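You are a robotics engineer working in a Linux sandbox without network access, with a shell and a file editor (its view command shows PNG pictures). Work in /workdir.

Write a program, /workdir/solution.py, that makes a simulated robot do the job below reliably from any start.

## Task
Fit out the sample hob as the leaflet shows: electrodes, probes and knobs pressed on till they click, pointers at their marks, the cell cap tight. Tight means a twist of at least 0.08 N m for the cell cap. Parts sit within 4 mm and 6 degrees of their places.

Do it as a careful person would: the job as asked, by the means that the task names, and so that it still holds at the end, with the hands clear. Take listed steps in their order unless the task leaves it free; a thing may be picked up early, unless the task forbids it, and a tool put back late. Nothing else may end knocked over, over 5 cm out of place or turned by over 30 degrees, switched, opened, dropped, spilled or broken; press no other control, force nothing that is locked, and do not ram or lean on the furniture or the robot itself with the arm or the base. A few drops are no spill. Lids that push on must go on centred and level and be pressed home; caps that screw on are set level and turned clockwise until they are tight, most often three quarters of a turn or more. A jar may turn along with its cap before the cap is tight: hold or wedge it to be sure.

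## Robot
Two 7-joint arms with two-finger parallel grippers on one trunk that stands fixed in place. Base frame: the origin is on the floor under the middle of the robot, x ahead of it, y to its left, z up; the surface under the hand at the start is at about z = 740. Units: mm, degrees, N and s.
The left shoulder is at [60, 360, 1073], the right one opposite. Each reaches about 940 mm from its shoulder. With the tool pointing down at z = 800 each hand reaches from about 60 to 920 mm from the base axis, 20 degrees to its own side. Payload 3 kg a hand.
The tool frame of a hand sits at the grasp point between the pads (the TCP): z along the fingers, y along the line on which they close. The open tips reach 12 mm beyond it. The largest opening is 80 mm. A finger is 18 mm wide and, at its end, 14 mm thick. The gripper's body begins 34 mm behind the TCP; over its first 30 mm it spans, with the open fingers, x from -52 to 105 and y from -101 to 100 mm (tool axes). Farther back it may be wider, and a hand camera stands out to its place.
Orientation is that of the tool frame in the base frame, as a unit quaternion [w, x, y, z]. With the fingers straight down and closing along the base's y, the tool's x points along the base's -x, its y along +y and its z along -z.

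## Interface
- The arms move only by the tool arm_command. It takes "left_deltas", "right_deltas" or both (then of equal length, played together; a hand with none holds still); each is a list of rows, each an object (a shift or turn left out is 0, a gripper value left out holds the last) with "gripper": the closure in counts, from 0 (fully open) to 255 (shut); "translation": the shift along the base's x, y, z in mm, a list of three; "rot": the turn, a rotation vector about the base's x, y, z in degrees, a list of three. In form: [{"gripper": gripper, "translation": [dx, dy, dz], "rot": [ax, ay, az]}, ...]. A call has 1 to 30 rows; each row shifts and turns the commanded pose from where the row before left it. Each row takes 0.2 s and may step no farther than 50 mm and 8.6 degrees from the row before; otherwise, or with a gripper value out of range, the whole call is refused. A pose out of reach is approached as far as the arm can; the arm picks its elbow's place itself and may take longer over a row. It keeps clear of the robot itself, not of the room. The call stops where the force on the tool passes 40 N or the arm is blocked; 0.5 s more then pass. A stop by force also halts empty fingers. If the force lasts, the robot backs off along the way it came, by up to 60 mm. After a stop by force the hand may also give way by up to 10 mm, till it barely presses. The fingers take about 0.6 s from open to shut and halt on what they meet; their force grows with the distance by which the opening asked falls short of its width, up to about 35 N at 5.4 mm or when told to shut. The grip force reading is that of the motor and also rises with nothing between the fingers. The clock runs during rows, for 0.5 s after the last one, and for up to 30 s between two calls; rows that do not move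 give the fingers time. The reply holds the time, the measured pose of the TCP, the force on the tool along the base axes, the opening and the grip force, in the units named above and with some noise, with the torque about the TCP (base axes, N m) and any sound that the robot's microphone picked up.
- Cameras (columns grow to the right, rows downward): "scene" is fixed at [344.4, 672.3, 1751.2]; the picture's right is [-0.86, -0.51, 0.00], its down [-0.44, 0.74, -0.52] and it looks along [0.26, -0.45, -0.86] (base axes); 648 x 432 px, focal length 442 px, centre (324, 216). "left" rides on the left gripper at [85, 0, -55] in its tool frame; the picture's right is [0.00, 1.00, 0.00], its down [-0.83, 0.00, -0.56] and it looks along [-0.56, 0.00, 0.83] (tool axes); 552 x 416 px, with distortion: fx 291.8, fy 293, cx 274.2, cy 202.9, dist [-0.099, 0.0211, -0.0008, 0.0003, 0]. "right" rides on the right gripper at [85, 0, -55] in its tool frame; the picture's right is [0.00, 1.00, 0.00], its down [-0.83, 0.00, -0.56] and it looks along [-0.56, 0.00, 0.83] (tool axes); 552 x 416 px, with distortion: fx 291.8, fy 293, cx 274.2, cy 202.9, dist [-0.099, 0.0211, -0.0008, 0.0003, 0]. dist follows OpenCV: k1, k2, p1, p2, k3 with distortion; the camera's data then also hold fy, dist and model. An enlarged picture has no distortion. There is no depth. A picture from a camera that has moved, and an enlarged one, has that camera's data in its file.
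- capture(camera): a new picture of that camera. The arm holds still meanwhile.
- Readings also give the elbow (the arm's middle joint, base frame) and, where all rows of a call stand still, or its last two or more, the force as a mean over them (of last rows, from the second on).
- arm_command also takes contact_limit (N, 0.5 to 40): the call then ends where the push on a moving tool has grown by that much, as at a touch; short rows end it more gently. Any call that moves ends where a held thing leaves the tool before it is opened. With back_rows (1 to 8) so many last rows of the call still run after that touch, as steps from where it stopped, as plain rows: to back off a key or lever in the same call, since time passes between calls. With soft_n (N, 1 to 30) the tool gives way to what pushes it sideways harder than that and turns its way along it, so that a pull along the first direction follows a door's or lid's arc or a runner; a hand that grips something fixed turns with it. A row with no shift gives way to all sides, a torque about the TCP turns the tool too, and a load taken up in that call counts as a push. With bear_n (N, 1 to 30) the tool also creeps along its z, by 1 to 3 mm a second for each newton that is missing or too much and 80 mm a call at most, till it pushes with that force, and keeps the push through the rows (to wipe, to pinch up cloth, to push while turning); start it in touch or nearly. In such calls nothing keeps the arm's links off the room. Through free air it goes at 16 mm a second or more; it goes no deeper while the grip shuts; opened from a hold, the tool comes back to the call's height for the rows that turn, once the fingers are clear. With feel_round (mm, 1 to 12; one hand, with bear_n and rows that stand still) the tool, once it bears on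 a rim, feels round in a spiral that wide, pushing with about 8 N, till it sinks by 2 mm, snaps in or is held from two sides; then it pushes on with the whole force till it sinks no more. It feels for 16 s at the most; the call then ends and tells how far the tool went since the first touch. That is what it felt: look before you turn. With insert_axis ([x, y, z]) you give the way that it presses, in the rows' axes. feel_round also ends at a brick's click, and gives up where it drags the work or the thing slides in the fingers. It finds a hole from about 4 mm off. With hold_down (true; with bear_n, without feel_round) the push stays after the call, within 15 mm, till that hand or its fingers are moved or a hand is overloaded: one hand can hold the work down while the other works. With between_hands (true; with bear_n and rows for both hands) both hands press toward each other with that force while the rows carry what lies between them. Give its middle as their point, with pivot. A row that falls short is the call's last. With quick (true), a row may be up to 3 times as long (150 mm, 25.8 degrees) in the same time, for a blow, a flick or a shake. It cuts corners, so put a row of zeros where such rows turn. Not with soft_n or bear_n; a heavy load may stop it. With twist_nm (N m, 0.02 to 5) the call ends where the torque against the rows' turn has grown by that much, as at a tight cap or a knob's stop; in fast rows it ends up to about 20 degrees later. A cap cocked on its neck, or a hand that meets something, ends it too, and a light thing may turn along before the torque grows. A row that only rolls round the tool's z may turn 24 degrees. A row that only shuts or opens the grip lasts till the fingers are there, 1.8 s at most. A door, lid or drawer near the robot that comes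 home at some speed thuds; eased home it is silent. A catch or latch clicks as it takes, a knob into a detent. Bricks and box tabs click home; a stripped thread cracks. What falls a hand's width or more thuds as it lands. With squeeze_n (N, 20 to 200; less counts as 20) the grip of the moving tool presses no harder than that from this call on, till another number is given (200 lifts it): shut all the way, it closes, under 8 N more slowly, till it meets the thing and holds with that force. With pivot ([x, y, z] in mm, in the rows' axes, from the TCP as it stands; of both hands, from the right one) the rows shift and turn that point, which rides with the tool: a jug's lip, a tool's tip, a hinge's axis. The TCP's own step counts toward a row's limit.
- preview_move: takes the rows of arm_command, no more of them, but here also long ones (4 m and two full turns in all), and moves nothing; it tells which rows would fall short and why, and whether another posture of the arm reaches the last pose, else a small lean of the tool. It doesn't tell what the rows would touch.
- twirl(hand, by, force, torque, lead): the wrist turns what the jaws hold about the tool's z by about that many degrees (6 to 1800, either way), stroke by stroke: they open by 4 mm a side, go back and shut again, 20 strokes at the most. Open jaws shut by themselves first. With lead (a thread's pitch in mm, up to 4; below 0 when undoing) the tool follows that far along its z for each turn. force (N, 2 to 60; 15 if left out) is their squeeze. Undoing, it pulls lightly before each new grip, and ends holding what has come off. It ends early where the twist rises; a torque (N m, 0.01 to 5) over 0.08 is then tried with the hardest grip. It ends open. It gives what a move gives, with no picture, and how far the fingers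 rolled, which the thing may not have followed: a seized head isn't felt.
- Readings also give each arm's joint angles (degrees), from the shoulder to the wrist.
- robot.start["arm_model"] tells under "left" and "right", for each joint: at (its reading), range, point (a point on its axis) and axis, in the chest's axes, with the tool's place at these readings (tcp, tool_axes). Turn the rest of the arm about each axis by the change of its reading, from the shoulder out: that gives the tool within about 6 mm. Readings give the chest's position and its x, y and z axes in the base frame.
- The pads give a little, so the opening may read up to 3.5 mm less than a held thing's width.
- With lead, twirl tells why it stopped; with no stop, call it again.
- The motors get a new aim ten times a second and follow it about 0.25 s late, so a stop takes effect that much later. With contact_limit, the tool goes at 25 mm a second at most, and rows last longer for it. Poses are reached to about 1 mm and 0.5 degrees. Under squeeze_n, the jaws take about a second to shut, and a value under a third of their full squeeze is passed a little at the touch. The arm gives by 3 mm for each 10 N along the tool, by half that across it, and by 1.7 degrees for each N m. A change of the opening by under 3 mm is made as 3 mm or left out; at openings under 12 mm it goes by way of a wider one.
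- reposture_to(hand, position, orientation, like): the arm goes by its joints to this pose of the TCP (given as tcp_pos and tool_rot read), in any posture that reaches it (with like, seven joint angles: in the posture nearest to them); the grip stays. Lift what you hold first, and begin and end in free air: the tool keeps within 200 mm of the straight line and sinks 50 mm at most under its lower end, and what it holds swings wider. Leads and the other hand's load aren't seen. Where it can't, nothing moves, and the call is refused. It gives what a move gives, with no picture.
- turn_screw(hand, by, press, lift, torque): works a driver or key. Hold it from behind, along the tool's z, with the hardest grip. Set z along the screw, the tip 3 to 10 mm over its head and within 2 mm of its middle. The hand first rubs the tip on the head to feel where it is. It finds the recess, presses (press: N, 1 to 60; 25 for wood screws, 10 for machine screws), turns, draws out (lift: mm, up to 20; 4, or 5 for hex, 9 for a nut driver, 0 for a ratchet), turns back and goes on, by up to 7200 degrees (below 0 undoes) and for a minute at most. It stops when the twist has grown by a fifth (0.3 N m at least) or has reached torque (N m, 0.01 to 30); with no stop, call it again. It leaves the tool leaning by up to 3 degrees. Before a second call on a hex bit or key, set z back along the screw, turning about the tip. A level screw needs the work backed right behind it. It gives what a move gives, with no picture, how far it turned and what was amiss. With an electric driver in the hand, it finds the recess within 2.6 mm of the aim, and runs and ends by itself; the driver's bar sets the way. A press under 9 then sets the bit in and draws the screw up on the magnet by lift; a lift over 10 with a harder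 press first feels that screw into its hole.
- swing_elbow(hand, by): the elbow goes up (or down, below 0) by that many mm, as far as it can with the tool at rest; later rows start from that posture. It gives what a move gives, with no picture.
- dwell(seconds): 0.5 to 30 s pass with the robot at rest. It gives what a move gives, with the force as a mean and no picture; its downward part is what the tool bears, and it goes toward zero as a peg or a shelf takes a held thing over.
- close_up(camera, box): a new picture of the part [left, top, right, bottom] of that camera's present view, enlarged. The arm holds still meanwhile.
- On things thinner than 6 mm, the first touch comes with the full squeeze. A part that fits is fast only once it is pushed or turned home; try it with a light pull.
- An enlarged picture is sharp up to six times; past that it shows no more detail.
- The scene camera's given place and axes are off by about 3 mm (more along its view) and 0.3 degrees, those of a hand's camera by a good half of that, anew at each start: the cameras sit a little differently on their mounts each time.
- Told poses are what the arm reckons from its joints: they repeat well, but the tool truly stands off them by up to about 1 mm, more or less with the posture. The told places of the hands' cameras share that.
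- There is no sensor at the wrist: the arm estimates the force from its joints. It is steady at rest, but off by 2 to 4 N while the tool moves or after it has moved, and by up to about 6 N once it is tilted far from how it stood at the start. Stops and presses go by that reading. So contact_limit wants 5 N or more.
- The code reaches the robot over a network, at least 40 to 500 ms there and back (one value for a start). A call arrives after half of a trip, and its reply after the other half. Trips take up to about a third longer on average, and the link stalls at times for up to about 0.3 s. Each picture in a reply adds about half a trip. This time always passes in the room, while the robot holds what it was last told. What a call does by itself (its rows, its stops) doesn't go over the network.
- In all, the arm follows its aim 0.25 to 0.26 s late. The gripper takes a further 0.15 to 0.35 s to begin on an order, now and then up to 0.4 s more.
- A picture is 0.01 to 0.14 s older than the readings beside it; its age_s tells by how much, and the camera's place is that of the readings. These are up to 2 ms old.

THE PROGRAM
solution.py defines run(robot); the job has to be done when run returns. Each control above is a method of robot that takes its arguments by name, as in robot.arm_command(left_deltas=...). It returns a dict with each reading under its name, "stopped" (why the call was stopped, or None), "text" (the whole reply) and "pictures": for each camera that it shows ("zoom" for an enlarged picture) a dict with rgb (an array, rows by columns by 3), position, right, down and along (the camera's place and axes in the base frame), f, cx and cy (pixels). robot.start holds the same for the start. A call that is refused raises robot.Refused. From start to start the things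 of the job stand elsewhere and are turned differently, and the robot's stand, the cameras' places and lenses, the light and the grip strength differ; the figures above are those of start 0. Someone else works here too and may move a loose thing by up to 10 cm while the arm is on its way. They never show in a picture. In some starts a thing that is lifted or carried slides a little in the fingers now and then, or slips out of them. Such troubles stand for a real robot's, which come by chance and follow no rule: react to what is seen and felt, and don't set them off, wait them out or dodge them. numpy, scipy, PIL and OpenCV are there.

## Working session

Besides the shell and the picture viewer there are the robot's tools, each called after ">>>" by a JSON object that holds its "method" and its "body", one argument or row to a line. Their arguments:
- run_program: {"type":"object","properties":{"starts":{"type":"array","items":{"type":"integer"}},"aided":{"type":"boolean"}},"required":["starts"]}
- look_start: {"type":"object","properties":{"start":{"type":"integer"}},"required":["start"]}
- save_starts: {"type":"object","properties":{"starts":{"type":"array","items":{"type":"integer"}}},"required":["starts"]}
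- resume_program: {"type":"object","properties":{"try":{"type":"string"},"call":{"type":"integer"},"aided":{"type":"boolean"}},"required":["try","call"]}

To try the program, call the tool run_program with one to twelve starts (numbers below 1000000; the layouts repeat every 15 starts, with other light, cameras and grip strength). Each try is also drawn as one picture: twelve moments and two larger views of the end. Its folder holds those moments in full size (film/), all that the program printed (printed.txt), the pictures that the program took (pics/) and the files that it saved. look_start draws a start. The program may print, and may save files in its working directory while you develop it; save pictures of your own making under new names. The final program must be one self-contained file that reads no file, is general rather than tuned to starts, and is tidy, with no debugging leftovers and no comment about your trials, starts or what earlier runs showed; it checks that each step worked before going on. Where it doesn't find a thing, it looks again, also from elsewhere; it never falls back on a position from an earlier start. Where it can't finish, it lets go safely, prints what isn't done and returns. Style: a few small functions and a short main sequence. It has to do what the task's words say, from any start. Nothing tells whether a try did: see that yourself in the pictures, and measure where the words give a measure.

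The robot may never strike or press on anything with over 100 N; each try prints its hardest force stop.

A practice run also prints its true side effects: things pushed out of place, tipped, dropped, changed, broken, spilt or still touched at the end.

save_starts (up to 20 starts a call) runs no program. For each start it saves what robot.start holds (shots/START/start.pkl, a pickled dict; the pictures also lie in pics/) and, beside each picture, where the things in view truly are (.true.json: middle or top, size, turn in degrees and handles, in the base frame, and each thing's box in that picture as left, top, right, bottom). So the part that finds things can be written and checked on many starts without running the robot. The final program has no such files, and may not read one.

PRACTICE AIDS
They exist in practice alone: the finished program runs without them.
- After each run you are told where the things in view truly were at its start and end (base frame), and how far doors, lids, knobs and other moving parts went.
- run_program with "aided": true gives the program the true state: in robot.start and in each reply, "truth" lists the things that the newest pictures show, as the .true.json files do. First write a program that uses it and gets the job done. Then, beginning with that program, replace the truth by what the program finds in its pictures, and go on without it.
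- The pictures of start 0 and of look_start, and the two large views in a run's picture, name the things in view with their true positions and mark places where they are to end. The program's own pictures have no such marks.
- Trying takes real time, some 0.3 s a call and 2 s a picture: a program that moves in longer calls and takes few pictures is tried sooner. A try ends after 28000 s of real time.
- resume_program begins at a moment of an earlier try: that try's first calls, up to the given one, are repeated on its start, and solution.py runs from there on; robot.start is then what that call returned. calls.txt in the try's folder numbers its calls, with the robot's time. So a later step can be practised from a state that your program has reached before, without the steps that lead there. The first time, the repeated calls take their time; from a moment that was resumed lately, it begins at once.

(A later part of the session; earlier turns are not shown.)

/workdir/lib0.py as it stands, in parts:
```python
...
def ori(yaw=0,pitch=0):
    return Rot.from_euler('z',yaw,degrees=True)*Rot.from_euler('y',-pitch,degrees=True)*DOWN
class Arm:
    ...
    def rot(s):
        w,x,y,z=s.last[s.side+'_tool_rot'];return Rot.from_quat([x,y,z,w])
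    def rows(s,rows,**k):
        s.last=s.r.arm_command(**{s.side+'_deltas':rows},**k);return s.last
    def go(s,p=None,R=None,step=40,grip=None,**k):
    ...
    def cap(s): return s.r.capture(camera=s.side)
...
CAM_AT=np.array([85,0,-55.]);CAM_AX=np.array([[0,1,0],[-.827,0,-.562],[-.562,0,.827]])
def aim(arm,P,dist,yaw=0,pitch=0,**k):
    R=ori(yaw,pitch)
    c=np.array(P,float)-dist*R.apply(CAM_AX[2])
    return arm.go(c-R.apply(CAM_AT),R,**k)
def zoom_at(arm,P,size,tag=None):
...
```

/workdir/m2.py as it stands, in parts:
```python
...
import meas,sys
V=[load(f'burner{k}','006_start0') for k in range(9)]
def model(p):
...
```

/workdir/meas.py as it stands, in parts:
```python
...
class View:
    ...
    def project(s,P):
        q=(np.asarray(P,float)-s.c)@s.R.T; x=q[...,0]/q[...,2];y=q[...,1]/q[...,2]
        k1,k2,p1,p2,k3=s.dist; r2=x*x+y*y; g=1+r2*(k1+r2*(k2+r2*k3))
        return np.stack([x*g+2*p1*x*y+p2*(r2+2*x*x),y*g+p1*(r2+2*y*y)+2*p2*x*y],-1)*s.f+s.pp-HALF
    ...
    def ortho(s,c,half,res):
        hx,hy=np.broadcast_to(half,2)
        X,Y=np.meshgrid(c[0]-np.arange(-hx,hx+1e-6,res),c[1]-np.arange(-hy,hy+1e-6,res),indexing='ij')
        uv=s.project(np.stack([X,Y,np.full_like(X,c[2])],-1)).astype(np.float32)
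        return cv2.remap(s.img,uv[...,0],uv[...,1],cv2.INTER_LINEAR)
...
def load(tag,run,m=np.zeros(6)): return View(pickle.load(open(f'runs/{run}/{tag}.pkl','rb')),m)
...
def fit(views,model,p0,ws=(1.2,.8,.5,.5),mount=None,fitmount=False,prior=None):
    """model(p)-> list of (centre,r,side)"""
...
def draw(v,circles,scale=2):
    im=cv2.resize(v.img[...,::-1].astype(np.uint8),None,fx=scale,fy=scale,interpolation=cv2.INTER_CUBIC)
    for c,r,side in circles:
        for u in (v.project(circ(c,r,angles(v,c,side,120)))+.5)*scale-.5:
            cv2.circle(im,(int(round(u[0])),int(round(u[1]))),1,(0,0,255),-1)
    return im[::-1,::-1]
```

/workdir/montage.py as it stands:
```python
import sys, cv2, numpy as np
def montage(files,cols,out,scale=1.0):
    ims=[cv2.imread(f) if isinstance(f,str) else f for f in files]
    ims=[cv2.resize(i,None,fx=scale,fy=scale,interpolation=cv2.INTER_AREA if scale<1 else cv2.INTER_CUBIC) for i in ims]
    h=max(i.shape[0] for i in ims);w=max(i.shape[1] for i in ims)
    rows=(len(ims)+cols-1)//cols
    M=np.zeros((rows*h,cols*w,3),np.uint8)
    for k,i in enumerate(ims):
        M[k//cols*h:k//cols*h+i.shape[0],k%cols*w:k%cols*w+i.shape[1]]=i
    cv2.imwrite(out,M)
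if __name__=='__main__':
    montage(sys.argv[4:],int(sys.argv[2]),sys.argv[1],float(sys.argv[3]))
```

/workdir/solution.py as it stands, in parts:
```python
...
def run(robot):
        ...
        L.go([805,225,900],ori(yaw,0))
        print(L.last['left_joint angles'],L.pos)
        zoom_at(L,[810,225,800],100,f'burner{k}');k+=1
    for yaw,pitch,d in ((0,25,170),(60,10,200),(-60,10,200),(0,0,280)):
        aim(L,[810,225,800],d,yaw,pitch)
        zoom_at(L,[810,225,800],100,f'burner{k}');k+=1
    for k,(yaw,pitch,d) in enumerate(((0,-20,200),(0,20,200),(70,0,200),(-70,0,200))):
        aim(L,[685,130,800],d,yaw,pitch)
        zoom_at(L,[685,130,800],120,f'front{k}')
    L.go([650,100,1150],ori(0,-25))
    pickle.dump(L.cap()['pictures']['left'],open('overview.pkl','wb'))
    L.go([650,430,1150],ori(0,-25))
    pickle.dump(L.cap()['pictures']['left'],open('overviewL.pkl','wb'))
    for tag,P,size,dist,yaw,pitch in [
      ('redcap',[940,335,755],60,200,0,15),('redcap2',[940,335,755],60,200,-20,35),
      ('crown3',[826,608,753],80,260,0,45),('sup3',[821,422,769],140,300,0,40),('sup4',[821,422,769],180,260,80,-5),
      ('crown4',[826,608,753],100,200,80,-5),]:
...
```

View /workdir/m.png

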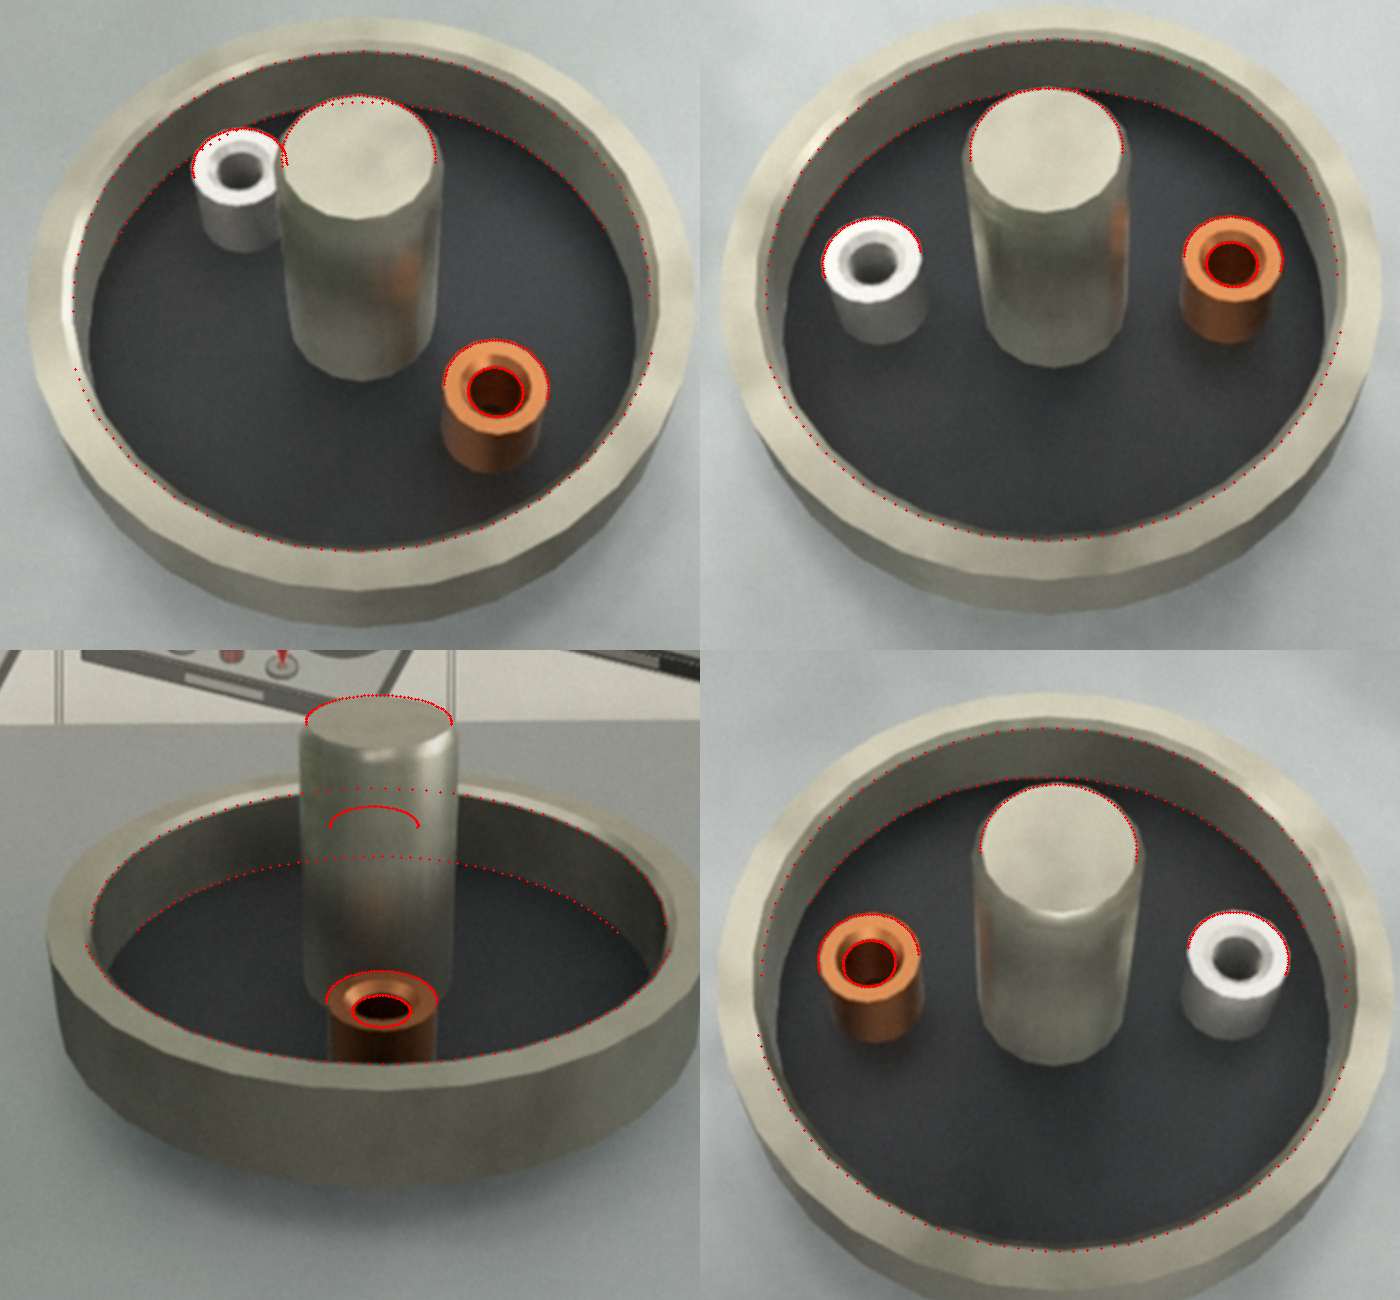

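```bash
cd /workdir; cat > m3.py <<'E'
from meas import *
from montage import montage
m=np.array([-0.09,1.13,0.81,-0.05,-0.1,-0.13])
np.set_printoptions(suppress=True,linewidth=200)
out=[]
def job(name,tags,c,cs,ws=(2,1.5,1,.8,.6,.5),show=(0,)):
    V=[load(t,'006_start0' if t[-1] in '34' or t.startswith(('front','burner','redcap')) else '005_start0',m) for t in tags]
    def model(p): return [((p[0],p[1],p[2+2*i]),p[3+2*i],cs[i][2]) for i in range(len(cs))]
    p,_=fit(V,model,np.r_[c,np.array([k[:2] for k in cs],float).ravel()],ws=ws,mount=m)
    print(name,p[:2].round(2),[(round(p[2+2*i],2),round(p[3+2*i],2),cs[i][2]) for i in range(len(cs))].__repr__().replace('np.float64',''))
    for k in show: out.append(draw(V[k],model(p),1))
job('cup',['burner1','burner2','burner5','burner4','burner6'],[810.55,221.7],[(810,39.8,'near'),(797,39.8,'near')],show=(2,),ws=(1,.8,.6))
job('pan',['pan','pan2'],[618,442],[(754,70,'farw'),(754,68,'all'),(742,41,'near'),(742,68,'far')],ws=(1,.8,.6),show=(1,))
job('seal',['seal','seal2'],[577,565],[(746,22,'all'),(745,4.7,'all'),(746,5.6,'all')],ws=(.6,.5,.4),show=(1,))
job('ring',['ring','ring2'],[700,588],[(752,45,'all'),(752,33.5,'all'),(740,33.5,'far'),(740,45,'near')],show=(1,))
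job('crown',['crown','crown2','crown3','crown4'],[826,608],[(766,30,'all'),(759,44,'all'),(747,44,'near'),(740,30,'far'),(766,32,'near'),(759,33,'near')],ws=(1.2,1,.8,.6),show=(1,2))
job('sup',['sup','sup2','sup3','sup4'],[821,422],[(750,78,'farw'),(750,72,'near'),(740,78,'near'),(740,72,'far')],show=(1,2))
job('knob',['knob','knob2'],[588,328],[(761,18,'farw'),(740,18,'near'),(763,16,'near')],show=(1,),ws=(1,.8,.6))
job('cap',['knob','knob2'],[567,276],[(755,14,'farw'),(740,14,'near'),(756,13,'near')],show=(1,),ws=(1,.8,.6))
V=[load(f'front{k}','006_start0',m) for k in range(4)]
montage(out+[v.img[::-1,::-1,::-1].astype(np.uint8) for v in V[:2]],3,'m.png')
E
python3 m3.py
```

```text
median res 0.43 194
cup [810.58 221.75] [((810.47), (38.85), 'near'), ((794.81), (38.51), 'near')]
median res 0.23 346
pan [618.61 441.59] [((754.76), (69.97), 'farw'), ((754.78), (67.23), 'all'), ((743.75), (40.03), 'near'), ((743.64), (66.55), 'far')]
median res 0.32 440
seal [577.66 565.36] [((746.35), (22.02), 'all'), ((745.56), (4.71), 'all'), ((745.56), (4.71), 'all')]
median res 0.25 422
ring [700.31 588.32] [((753.77), (44.91), 'all'), ((753.79), (33.74), 'all'), ((741.93), (33.99), 'far'), ((741.42), (45.27), 'near')]
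median res 0.4 1066
crown [827.11 607.83] [((766.57), (29.36), 'all'), ((759.58), (44.02), 'all'), ((747.55), (44.06), 'near'), ((741.02), (29.0), 'far'), ((767.04), (32.22), 'near'), ((759.59), (33.0), 'near')]
median res 0.25 466
sup [821.69 421.81] [((752.53), (77.89), 'farw'), ((749.32), (70.73), 'near'), ((740.84), (77.78), 'near'), ((740.96), (72.15), 'far')]
median res 0.33 198
knob [588.49 327.92] [((761.98), (17.69), 'farw'), ((740.82), (18.07), 'near'), ((763.65), (15.97), 'near')]
median res 0.36 198
cap [567.3  275.61] [((756.58), (13.06), 'farw'), ((740.46), (13.75), 'near'), ((754.18), (12.67), 'near')]
```

View /workdir/m.png

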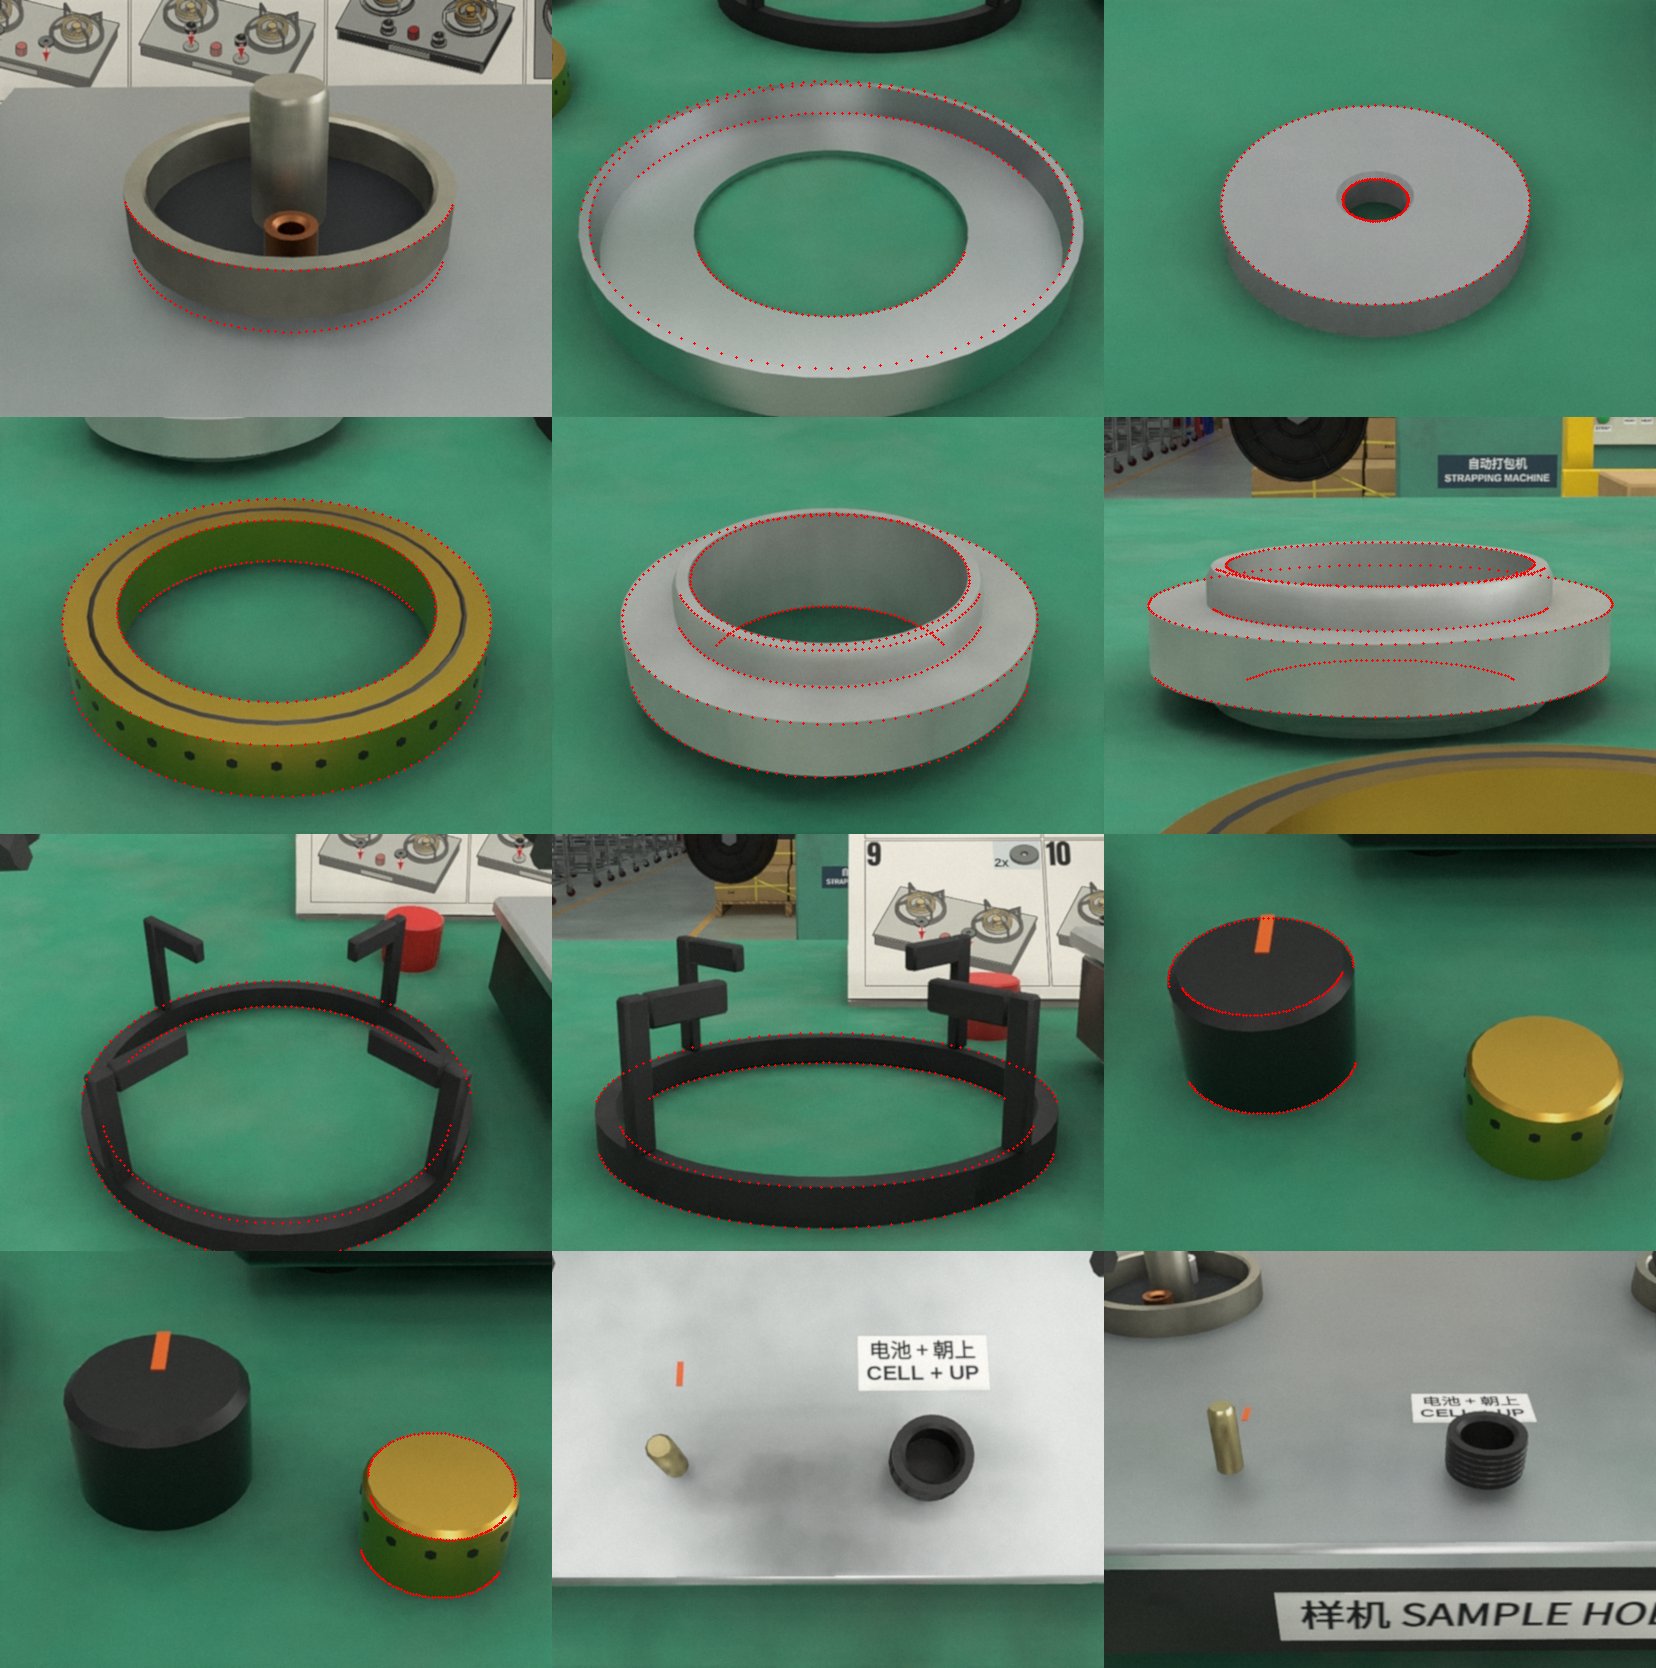

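```bash
cd /workdir; cat > m4.py <<'E'
exec(open('m3.py').read().split("job('cup'")[0])
def u(x,y,col,row): return (551-(x-552*col),415-(y-417*row))
F=[load(f'front{k}','006_start0',m) for k in range(4)]
neck=tri(F[:2],[u(931,1454,1,3),u(1487,1434,2,3)]);print(neck)
sh=tri(F[:2],[u(659,1445,1,3),u(1220,1405,2,3)]);print(sh)
print('mark',tri(F[:2],[u(680,1374,1,3),u(1247,1414,2,3)]),F[0].onz([u(680,1362,1,3),u(679,1386,1,3),u(858,1336,1,3),u(989,1389,1,3),u(800,1578,1,3),u(800,1583,1,3)],798.7))
job('neck',['front0','front1','front2','front3'],neck[:2],[(neck[2],12,'farw'),(neck[2]-1.5,8,'all'),(798.7,12,'near')],show=(1,2),ws=(1.5,1,.8,.6))
job('shaft',['front0','front1','front2','front3'],sh[:2],[(sh[2],3,'all'),(798.7,4,'near')],show=(1,2),ws=(1,.8,.6,.4))
R=[load(t,'005_start0',m) for t in('rack','rack2')]
for n,a,b in [('probe tip',(276,1034),(829,983)),('probe top',(277,1039),(830,1004)),('el top',(98,1039),(656,1004)),('el tip',(92,1035),(652,983)),('cell top',(489,1030),(1030,966)),('dot',(67,1025),(612,1091)),('dot2',(63,1095),(592,1142)),('corner',(43,998),(593,1075)),('corner',(35,1121),(553,1169))]:
    print(n,tri(R,[u(*a,0,2),u(*b,1,2)]).round(1))
job('probe',['rack','rack2'],[588.5,150],[(782,5,'all'),(744,7.5,'near')],show=(1,),ws=(1,.8,.6,.4))
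job('cell',['rack','rack2'],[588.5,100],[(793.5,7,'all'),(794.7,2.7,'all'),(760,11.5,'near')],show=(1,),ws=(1,.8,.6,.4))
C=[load(t,'006_start0',m) for t in('redcap','redcap2')]
def px(x,y,col,row): return (551-(x-497*col)/.9,415-(y-374.4*row)/.9)
d=C[0].onz([px(190,1061,0,2)],740.7);print(d)
job('red',['redcap'],[d[0,0]+16.5,d[0,1]],[(740.7,16.5,'near'),(768,15.5,'all')],ws=(3,2,1,.8,.6,.4))
O=load('overview','006_start0',m)
print(O.onz([px(*p,1,1) for p in[(637,446),(856,448),(875,577),(622,578),(748,557),(679,488),(817,488)]],798.7))
print(O.onz([px(*p,1,1) for p in[(598,423),(800,426),(700,650)]],740.7))
r=R[1]
for y in (1095,1085,1100):print('z at x=588.5',[(r.c+d*(588.5-r.c[0])/d[0]).round(1) for d in r.ray([u(808,y,1,2),u(852,y,1,2)])])
montage(out,3,'m.png')
ims=[]
for s in range(15):
    st=pickle.load(open(f'shots/{s}/start.pkl','rb'))
    v=View(st['pictures']['scene'])
    im=v.ortho([800,100,798],(200,330),1.5)
    for P in ([810.5,222],[810.5,-22],neck[:2]):
        cv2.circle(im,(int((430-P[1])/1.5),int((1000-P[0])/1.5)),3,(255,0,255),-1)
    ims.append(im[...,::-1].astype(np.uint8))
    rgb=v.img;k=(rgb[...,0]>1.9*rgb[...,1])&(rgb[...,0]>60)
    uv=np.argwhere(k)[:,::-1];P=v.onz(uv,760);P=P[(abs(P[:,0]-920)<120)&(abs(P[:,1]-100)<500)]
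    print(s,np.median(P,0).round() if len(P) else None,len(P))
montage(ims,4,'m2.png')
E
python3 m4.py
```

```text
[684.87019864 100.11740146 810.16396347]
[685.24939658 174.65526463 819.86065703]
mark [713.69304407 174.43292269 798.86891178] [[717.70782226 174.80993011 798.7       ]
 [709.83490473 174.75001314 798.7       ]
 [726.04253768 119.59611037 798.7       ]
 [708.28238271  79.87912412 798.7       ]
 [651.49869781 137.442397   798.7       ]
 [650.09092994 137.43747699 798.7       ]]
median res 0.34 538
neck [685.45  99.79] [((810.81), (11.32), 'farw'), ((809.57), (7.63), 'all'), ((799.01), (11.53), 'near')]
median res 0.28 409
shaft [685.4  174.73] [((819.64), (2.95), 'all'), ((798.85), (3.99), 'near')]
probe tip [588.2 149.8 789.6]
probe top [588.  149.5 783.4]
el top [588.  194.5 783.5]
el tip [587.9 194.3 789.8]
cell top [588.2  99.8 794.3]
dot [599.  215.6 745. ]
dot2 [576.9 215.5 745.3]
corner [607.9 224.  744. ]
corner [569.  224.5 742.9]
median res 0.25 214
probe [588.42 149.65] [((782.82), (5.39), 'all'), ((744.75), (7.94), 'near')]
median res 0.24 344
cell [588.48  99.65] [((792.81), (6.94), 'all'), ((794.86), (2.67), 'all'), ((760.83), (11.88), 'near')]
[[928.24893717 344.68973467 740.7       ]]
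median res 0.2 114
red [944.25 345.16] [((741.05), (15.95), 'near'), ((766.95), (15.95), 'all')]
[[ 901.52547589  310.29421318  798.7       ]
 [ 896.15047264 -106.43028877  798.7       ]
 [ 650.89472301 -118.60940268  798.7       ]
 [ 649.55661726  314.97973556  798.7       ]
 [ 685.46902895   98.99537737  798.7       ]
 [ 812.48571054  223.41233227  798.7       ]
 [ 812.10062254  -25.73898527  798.7       ]]
[[1005.82379046  436.2844699   740.7       ]
 [ 987.13142094  -14.71828268  740.7       ]
 [ 524.07683059  187.20769626  740.7       ]]
z at x=588.5 [array([588.5, 155.8, 752.2]), array([588.5, 143.3, 752.2])]
z at x=588.5 [array([588.5, 155.7, 755.9]), array([588.5, 143.3, 755.9])]
z at x=588.5 [array([588.5, 155.8, 750.3]), array([588.5, 143.2, 750.3])]
0 [939. 351. 760.] 144
1 [940. 285. 760.] 65
2 [948. 298. 760.] 160
3 [935. 313. 760.] 68
4 [938. 376. 760.] 79
5 [932. 405. 760.] 153
6 [939. 395. 760.] 109
7 [924. 385. 760.] 82
8 [944. 413. 760.] 140
9 [945. 297. 760.] 84
10 [934. 302. 760.] 139
11 [940. 393. 760.] 73
12 [936. 286. 760.] 108
13 [953. 425. 760.] 83
14 [945. 429. 760.] 207
```

View /workdir/m.png

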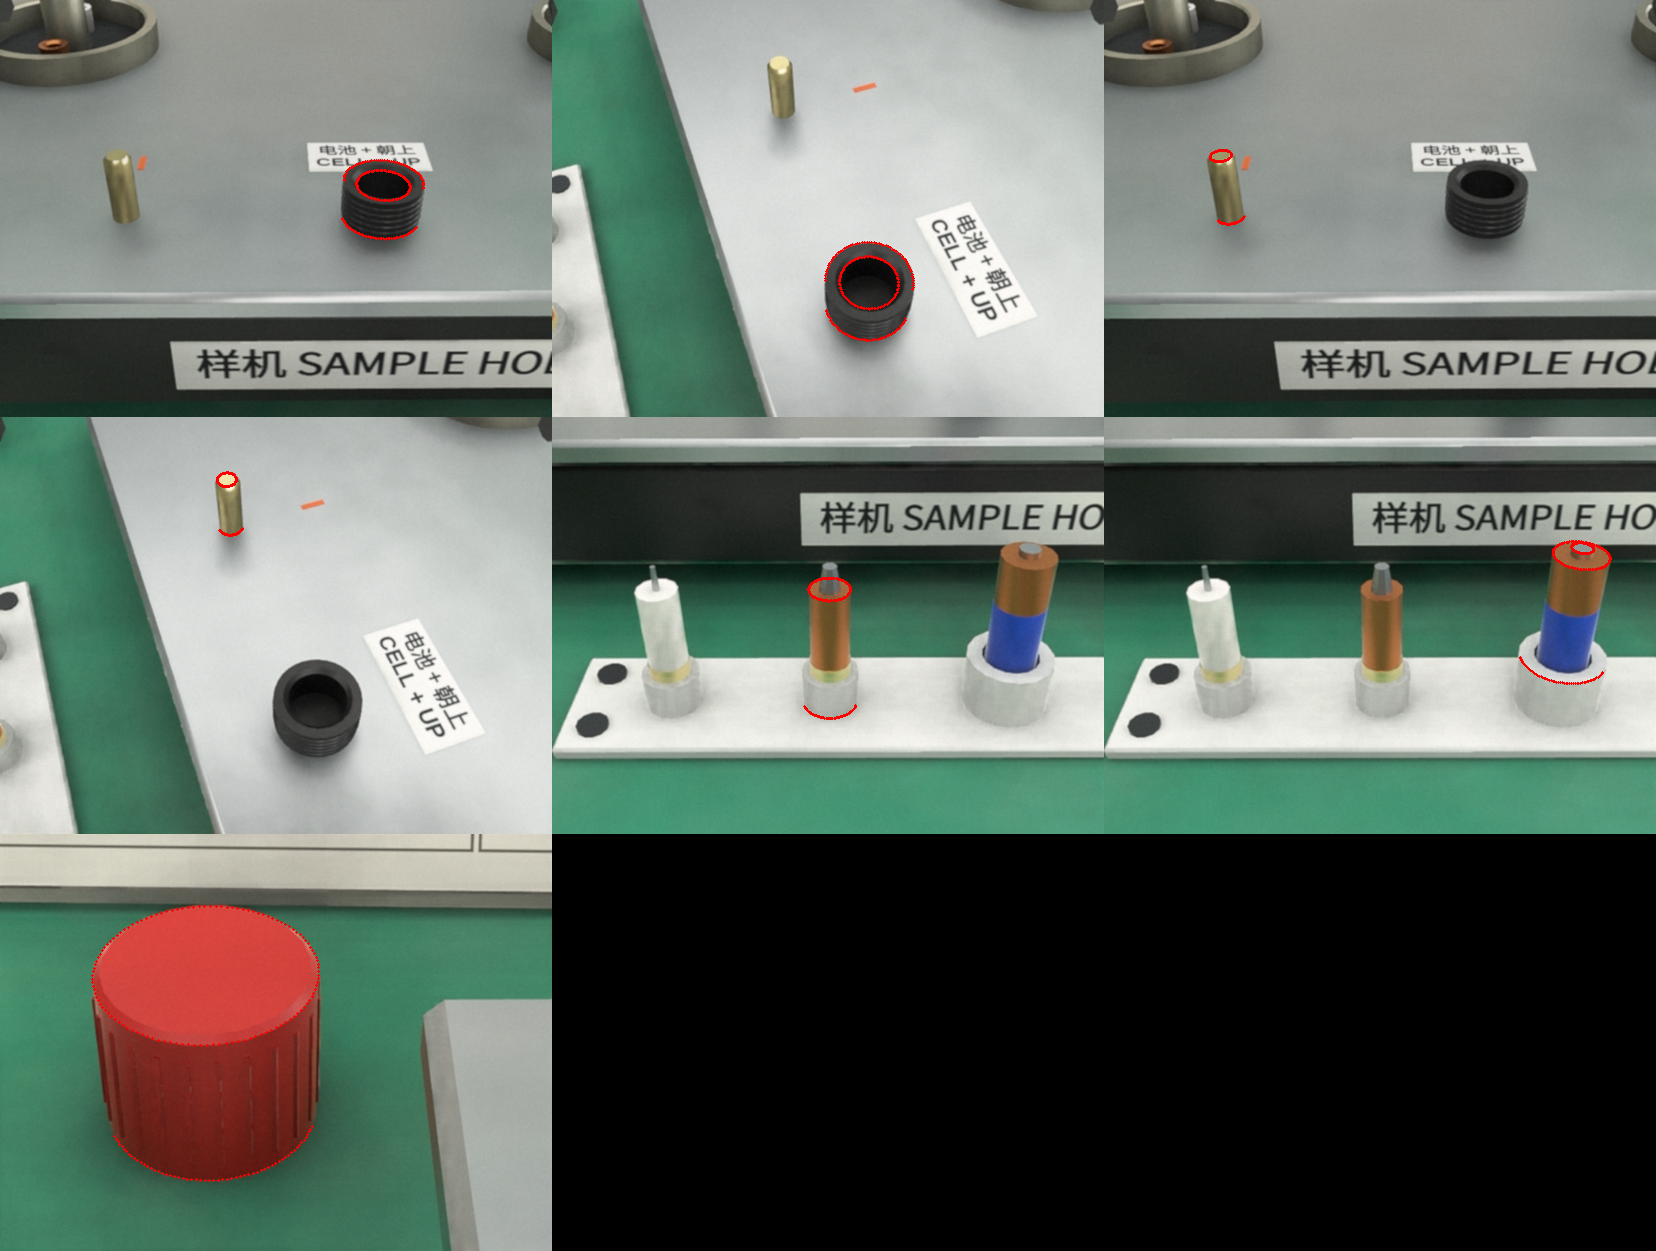

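View /workdir/m2.png

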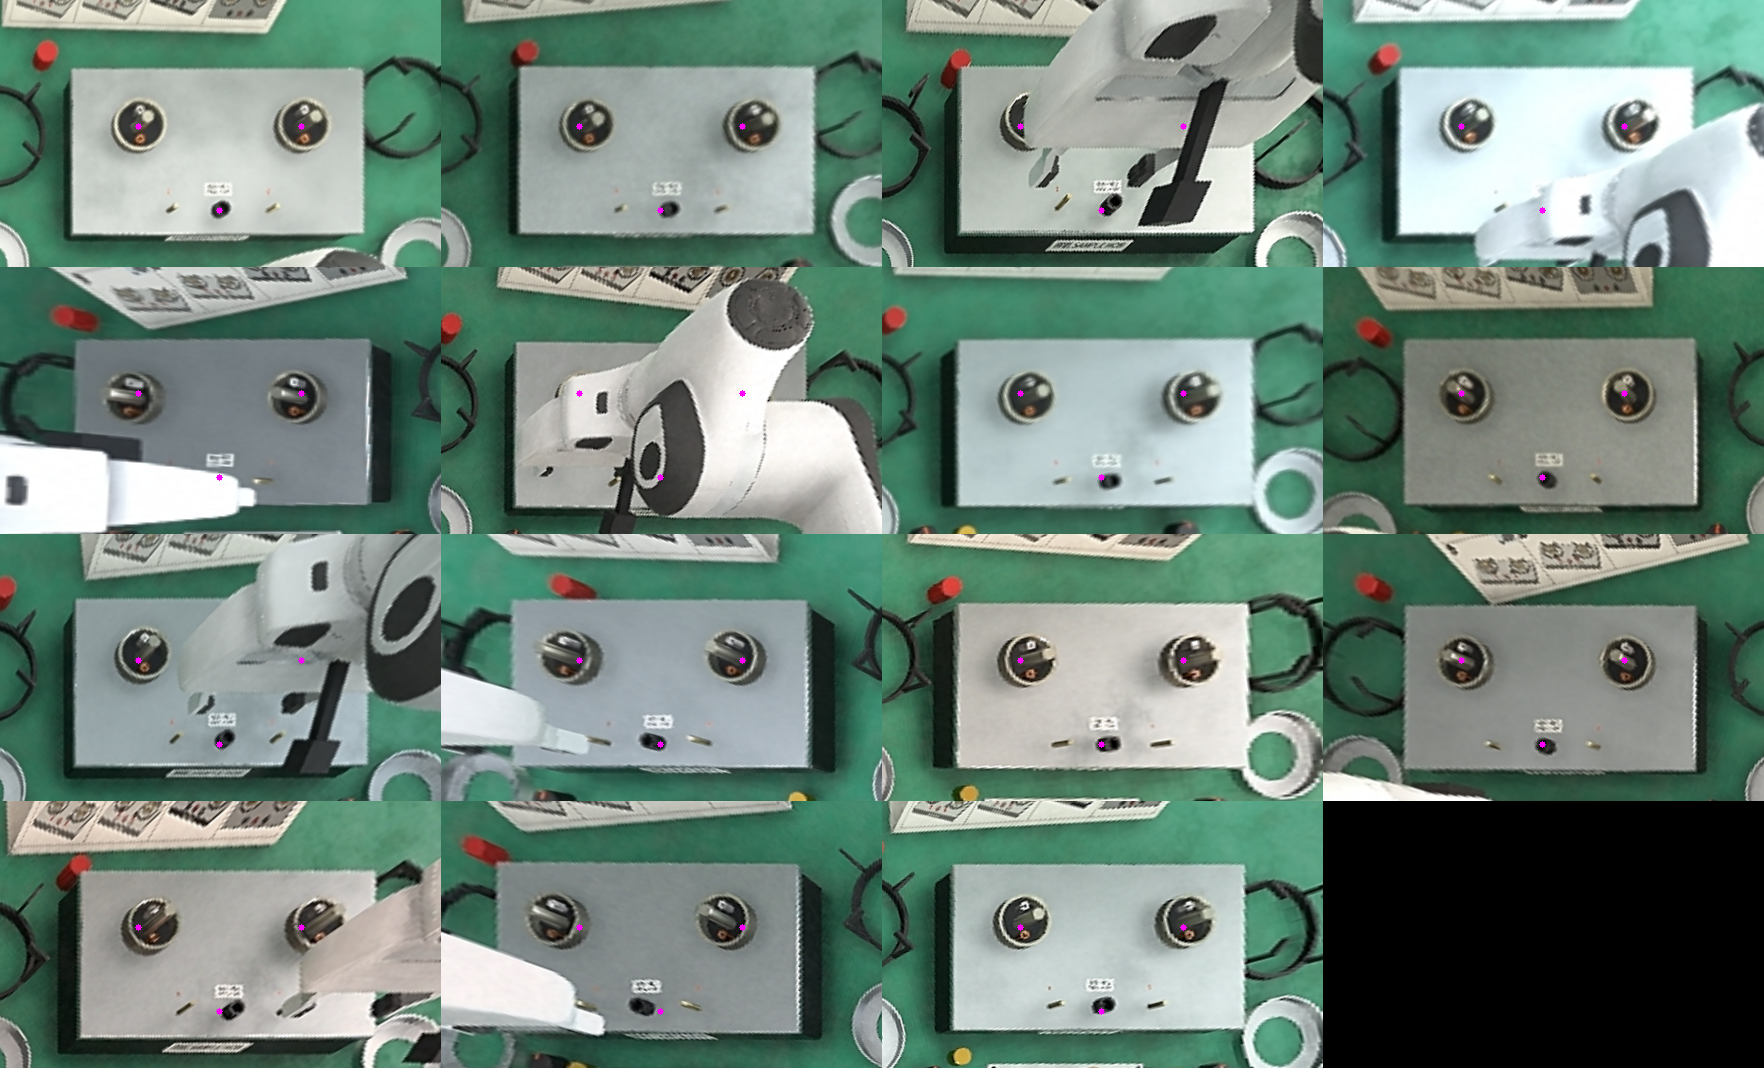

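```bash
cd /workdir; cat lib0.py > solution.py; cat >> solution.py <<'E'
def run(robot):
    L=Arm(robot,'left');R=Arm(robot,'right')
    L.go([550,200,1050],ori(0,0))
    R.go([550,-200,1050],ori(90,0))
    aim(R,[550,200,1080],400,90,56)
    print(R.pos,R.last['right_joint angles'])
    for k,yaw in enumerate((0,-90,-180)):
        L.go(None,ori(yaw+1 if yaw==-180 else yaw,0))
        print(L.pos,L.last['left_joint angles'])
        r=zoom_at(R,[550,200,1100],220,f'hand{k}')
        pickle.dump((L.pos,L.rot.as_quat()),open(f'pose{k}.pkl','wb'))
    L.go(None,ori(-90,0),grip=200)
    L.rows([{}]*4)
    print(L.last['left_opening'])
    r=zoom_at(R,[550,200,1065],70,f'hand3');pickle.dump((L.pos,L.rot.as_quat()),open(f'pose3.pkl','wb'))
    L.go(None,ori(0,0))
    r=zoom_at(R,[550,200,1065],70,f'hand4');pickle.dump((L.pos,L.rot.as_quat()),open(f'pose4.pkl','wb'))
    R.go([550,-400,1050],ori(0,0))
    rng=np.random.default_rng(0)
    for i in range(6):
        T=np.array([700,250,900])+rng.uniform(-1,1,3)*[100,150,20];Q=ori(rng.uniform(-60,60),0)
        for j in range(4):
            L.go(T,Q)
            s=f'{(L.pos-T).round(1)} {(L.rot*Q.inv()).as_rotvec(degrees=True).round(2)} {L.last["left_wrist_force"]}'
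            if j in(0,3):
                p=L.cap()['pictures']['left']
                A=np.array([p['right'],p['down'],p['along']]);Rt=Rot.from_matrix(A.T@CAM_AX)
                s+=f' cam {(np.array(p["position"])-Rt.apply(CAM_AT)-T).round(1)} {(Rt*Q.inv()).as_rotvec(degrees=True).round(2)}'
            print(i,j,s)
        L.last=robot.dwell(seconds=1.0);print('  dwell',(L.pos-T).round(1),(L.rot*Q.inv()).as_rotvec(degrees=True).round(2),L.last["left_wrist_force"])
E
```

```text
(no output)
```

>>> {"method": "run_program", "body": {
  "starts": [0],
  "aided": true
}}

```text
start 0: the program ran to its end; ended at 79 s after 57 calls; force stops 0; side effects: none; picture: runs/007_start0/film.png
truly, at the start (base frame, mm): drip pan middle [618.0, 442.0, 747.0], turned -95.0 degrees; burner crown middle [826.0, 608.0, 753.0], turned -99.0 degrees; flame ring middle [700.0, 588.0, 746.0], turned -80.0 degrees; centre cap middle [567.0, 276.0, 748.0], turned -73.0 degrees; pan support middle [821.0, 422.0, 769.0], turned -89.0 degrees; knob seal middle [577.0, 565.0, 743.0], turned -80.0 degrees; drip pan middle [619.0, -253.0, 747.0], turned -89.0 degrees; burner crown middle [820.0, -385.0, 753.0], turned -118.0 degrees; flame ring middle [687.0, -418.0, 746.0], turned -102.0 degrees; centre cap middle [583.0, -77.0, 748.0], turned -71.0 degrees; pan support middle [865.0, -225.0, 769.0], turned -86.0 degrees; knob seal middle [589.0, -390.0, 743.0], turned -106.0 degrees; igniter cell middle [588.0, 100.0, 769.0], turned -90.0 degrees; burner electrode middle [588.0, 195.0, 767.0], turned -90.0 degrees; flame probe middle [588.0, 150.0, 767.0], turned -90.0 degrees; pointer knob middle [588.0, 328.0, 751.0], turned -90.0 degrees
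truly, at the end (base frame, mm): drip pan middle [618.0, 442.0, 747.0], turned -95.0 degrees; burner crown middle [826.0, 608.0, 753.0], turned -99.0 degrees; flame ring middle [700.0, 588.0, 746.0], turned -80.0 degrees; centre cap middle [567.0, 276.0, 748.0], turned -73.0 degrees; pan support middle [821.0, 422.0, 769.0], turned -89.0 degrees; knob seal middle [577.0, 565.0, 743.0], turned -80.0 degrees; drip pan middle [619.0, -253.0, 747.0], turned -89.0 degrees; burner crown middle [820.0, -385.0, 753.0], turned -118.0 degrees; flame ring middle [687.0, -418.0, 746.0], turned -102.0 degrees; centre cap middle [583.0, -77.0, 748.0], turned -71.0 degrees; pan support middle [865.0, -225.0, 769.0], turned -86.0 degrees; knob seal middle [589.0, -390.0, 743.0], turned -106.0 degrees; igniter cell middle [588.0, 100.0, 769.0], turned -90.0 degrees; burner electrode middle [588.0, 195.0, 767.0], turned -90.0 degrees; flame probe middle [588.0, 150.0, 767.0], turned -90.0 degrees; pointer knob middle [588.0, 328.0, 751.0], turned -90.0 degrees
[ 550.7 -107.6 1118.3] [12.0, -5.5, 1.6, 127.6, 65.6, 62.6, -111.9]
[ 550.3  200.  1050.4] [7.4, -4.2, 10.5, 126.7, 0.9, 57.4, 17.3]
[ 550.3  200.3 1050.2] [10.4, -4.1, 7.6, 126.6, 0.7, 57.6, -72.6]
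[ 550.3  199.8 1050.3] [13.3, -4.2, 4.8, 126.8, 0.2, 57.3, -160.9]
17.4
0 0 [-0.2  0.4 -0.7] [ 0.06  0.1  -0.29] [-1.5, 0.1, 0.6] cam [-0.3  0.8 -0.8] [-0.01  0.03 -0.18]
0 1 [ 0.2 -0.2  0.7] [ 0.    0.   -0.04] [0.0, -0.2, -1.2]
0 2 [-0.2 -0.  -0.9] [ 0.    0.   -0.04] [-0.5, -0.6, -0.4]
0 3 [1.  0.8 0.4] [ 0.    0.   -0.04] [-0.7, -0.9, -0.1] cam [0.8 0.7 0.5] [-0.03 -0.   -0.12]
  dwell [0.9 0.8 0.3] [ 0.    0.   -0.04] [-0.8, -0.7, 0.0]
1 0 [-0.9 -0.5 -0.6] [-0.47  0.    0.23] [0.8, -1.2, 0.2] cam [-0.8 -0.1 -0.3] [-0.38 -0.05  0.04]
1 1 [0.  0.3 0.6] [ 0.28 -0.17  0.  ] [0.1, 0.0, -1.1]
1 2 [-0.1  0.4 -0.5] [0.06 0.25 0.  ] [-0.1, 0.7, 0.4]
1 3 [0.  0.2 0.7] [0.06 0.25 0.  ] [0.3, 1.0, -0.5] cam [0.4 0.3 0.9] [ 0.05  0.18 -0.03]
  dwell [-0.1  0.2  0.5] [0.06 0.25 0.  ] [0.3, 1.0, -0.4]
2 0 [ 0.1  0.2 -0. ] [-0.21 -0.14 -0.23] [1.3, -1.3, 0.0] cam [ 0.1 -0.2  0.2] [-0.3  -0.17 -0.15]
2 1 [ 0.1 -0.2 -0.3] [-0.21 -0.14 -0.07] [1.1, -0.7, 0.4]
2 2 [ 0.1 -0.  -0.2] [ 0.21  0.14 -0.07] [0.6, -0.3, -0.1]
2 3 [ 0.1 -0.  -0.1] [0.21 0.14 0.59] [0.1, -0.8, -0.2] cam [-0.  -0.   0.3] [0.12 0.09 0.45]
  dwell [ 0.1 -0.  -0.1] [0.21 0.14 0.44] [0.2, -0.8, -0.2]
3 0 [0.6 0.2 0.2] [-0.15 -0.07  0.13] [-0.4, 0.2, 0.3] cam [-0.3 -0.2  0.5] [-0.28 -0.13 -0.15]
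3 1 [-0.3 -0.1  0. ] [-0.15 -0.07 -0.09] [1.0, -0.4, -1.8]
3 2 [-0.3 -0.1  0. ] [-0.15 -0.07 -0.09] [0.9, -0.4, -1.8]
3 3 [-0.2 -0.2  0. ] [ 0.18  0.18 -0.09] [-0.2, 0.0, -2.3] cam [0.1 0.1 0.5] [ 0.12  0.13 -0.16]
  dwell [-0.2 -0.2  0.1] [ 0.18  0.18 -0.09] [-0.2, 0.0, -2.4]
4 0 [-0.1 -0.2 -0.3] [-0.37 -0.31  0.1 ] [-0.6, -1.4, -0.4] cam [0.  0.1 0.4] [-0.23 -0.22 -0.17]
4 1 [-0.  -0.2 -0.3] [ 0.25  0.21 -0.13] [-0.4, -1.0, -0.7]
4 2 [0.9 0.7 1.1] [ 0.24  0.1  -0.13] [-0.7, -0.5, -0.3]
4 3 [-0.  -0.1 -0.5] [-0.13 -0.22  0.33] [0.1, -0.8, 0.2] cam [-0.1 -0.3 -0.4] [-0.22 -0.2   0.27]
  dwell [-0.2 -0.2 -0.8] [-0.25 -0.21  0.33] [0.1, -0.7, 0.2]
5 0 [-0.5  1.1  0.2] [-0.21 -0.15 -0.06] [-0.6, 1.0, -1.5] cam [-0.5  0.9  0.3] [-0.18 -0.   -0.36]
5 1 [ 0.5 -1.2 -0.1] [ 0.3   0.28 -0.28] [0.1, 0.1, 0.3]
5 2 [-0.6 -0.1 -0. ] [-0.13  0.1   0.17] [-0.7, 0.5, 0.4]
5 3 [0.3 0.8 0.3] [-0.13  0.1   0.17] [-0.9, 1.2, 0.4] cam [0.6 0.9 0.5] [-0.18  0.04  0.12]
  dwell [0.3 0.7 0.3] [-0.13  0.1   0.17] [-1.0, 1.2, 0.3]
```

```bash
cd /workdir; head -8 runs/007_start0/printed.txt; cat > m5.py <<'E'
from meas import *
from montage import montage
out=[]
for k in range(5):
    v=load(f'hand{k}','007_start0');p,q=pickle.load(open(f'runs/007_start0/pose{k}.pkl','rb'))
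    res=.4 if k<3 else .125
    a=np.arange(-300,300)*res;b=np.arange(420,-60,-1)*res if k<3 else np.arange(340,-140,-1)*res
    A,B=np.meshgrid(a,b)
    uv=v.project(np.stack([p[0]+A,p[1]+0*A,p[2]+B],-1)).astype(np.float32)
    im=cv2.remap(v.img,uv[...,0],uv[...,1],cv2.INTER_CUBIC).clip(0,255)[...,::-1].astype(np.uint8).copy()
    st=20 if k<3 else 10
    for x in range(-120,121,st):
        for z in range(-20,170,st):
            cv2.circle(im,(int(300+x/res),int((b[0]-z)/res)),2 if x or z else 4,(0,0,255),-1)
    out.append(im)
montage(out,3,'m.png')
E
python3 m5.py
```

```text
[ 550.7 -107.6 1118.3] [12.0, -5.5, 1.6, 127.6, 65.6, 62.6, -111.9]
[ 550.3  200.  1050.4] [7.4, -4.2, 10.5, 126.7, 0.9, 57.4, 17.3]
[ 550.3  200.3 1050.2] [10.4, -4.1, 7.6, 126.6, 0.7, 57.6, -72.6]
[ 550.3  199.8 1050.3] [13.3, -4.2, 4.8, 126.8, 0.2, 57.3, -160.9]
17.4
0 0 [-0.2  0.4 -0.7] [ 0.06  0.1  -0.29] [-1.5, 0.1, 0.6] cam [-0.3  0.8 -0.8] [-0.01  0.03 -0.18]
0 1 [ 0.2 -0.2  0.7] [ 0.    0.   -0.04] [0.0, -0.2, -1.2]
0 2 [-0.2 -0.  -0.9] [ 0.    0.   -0.04] [-0.5, -0.6, -0.4]
```

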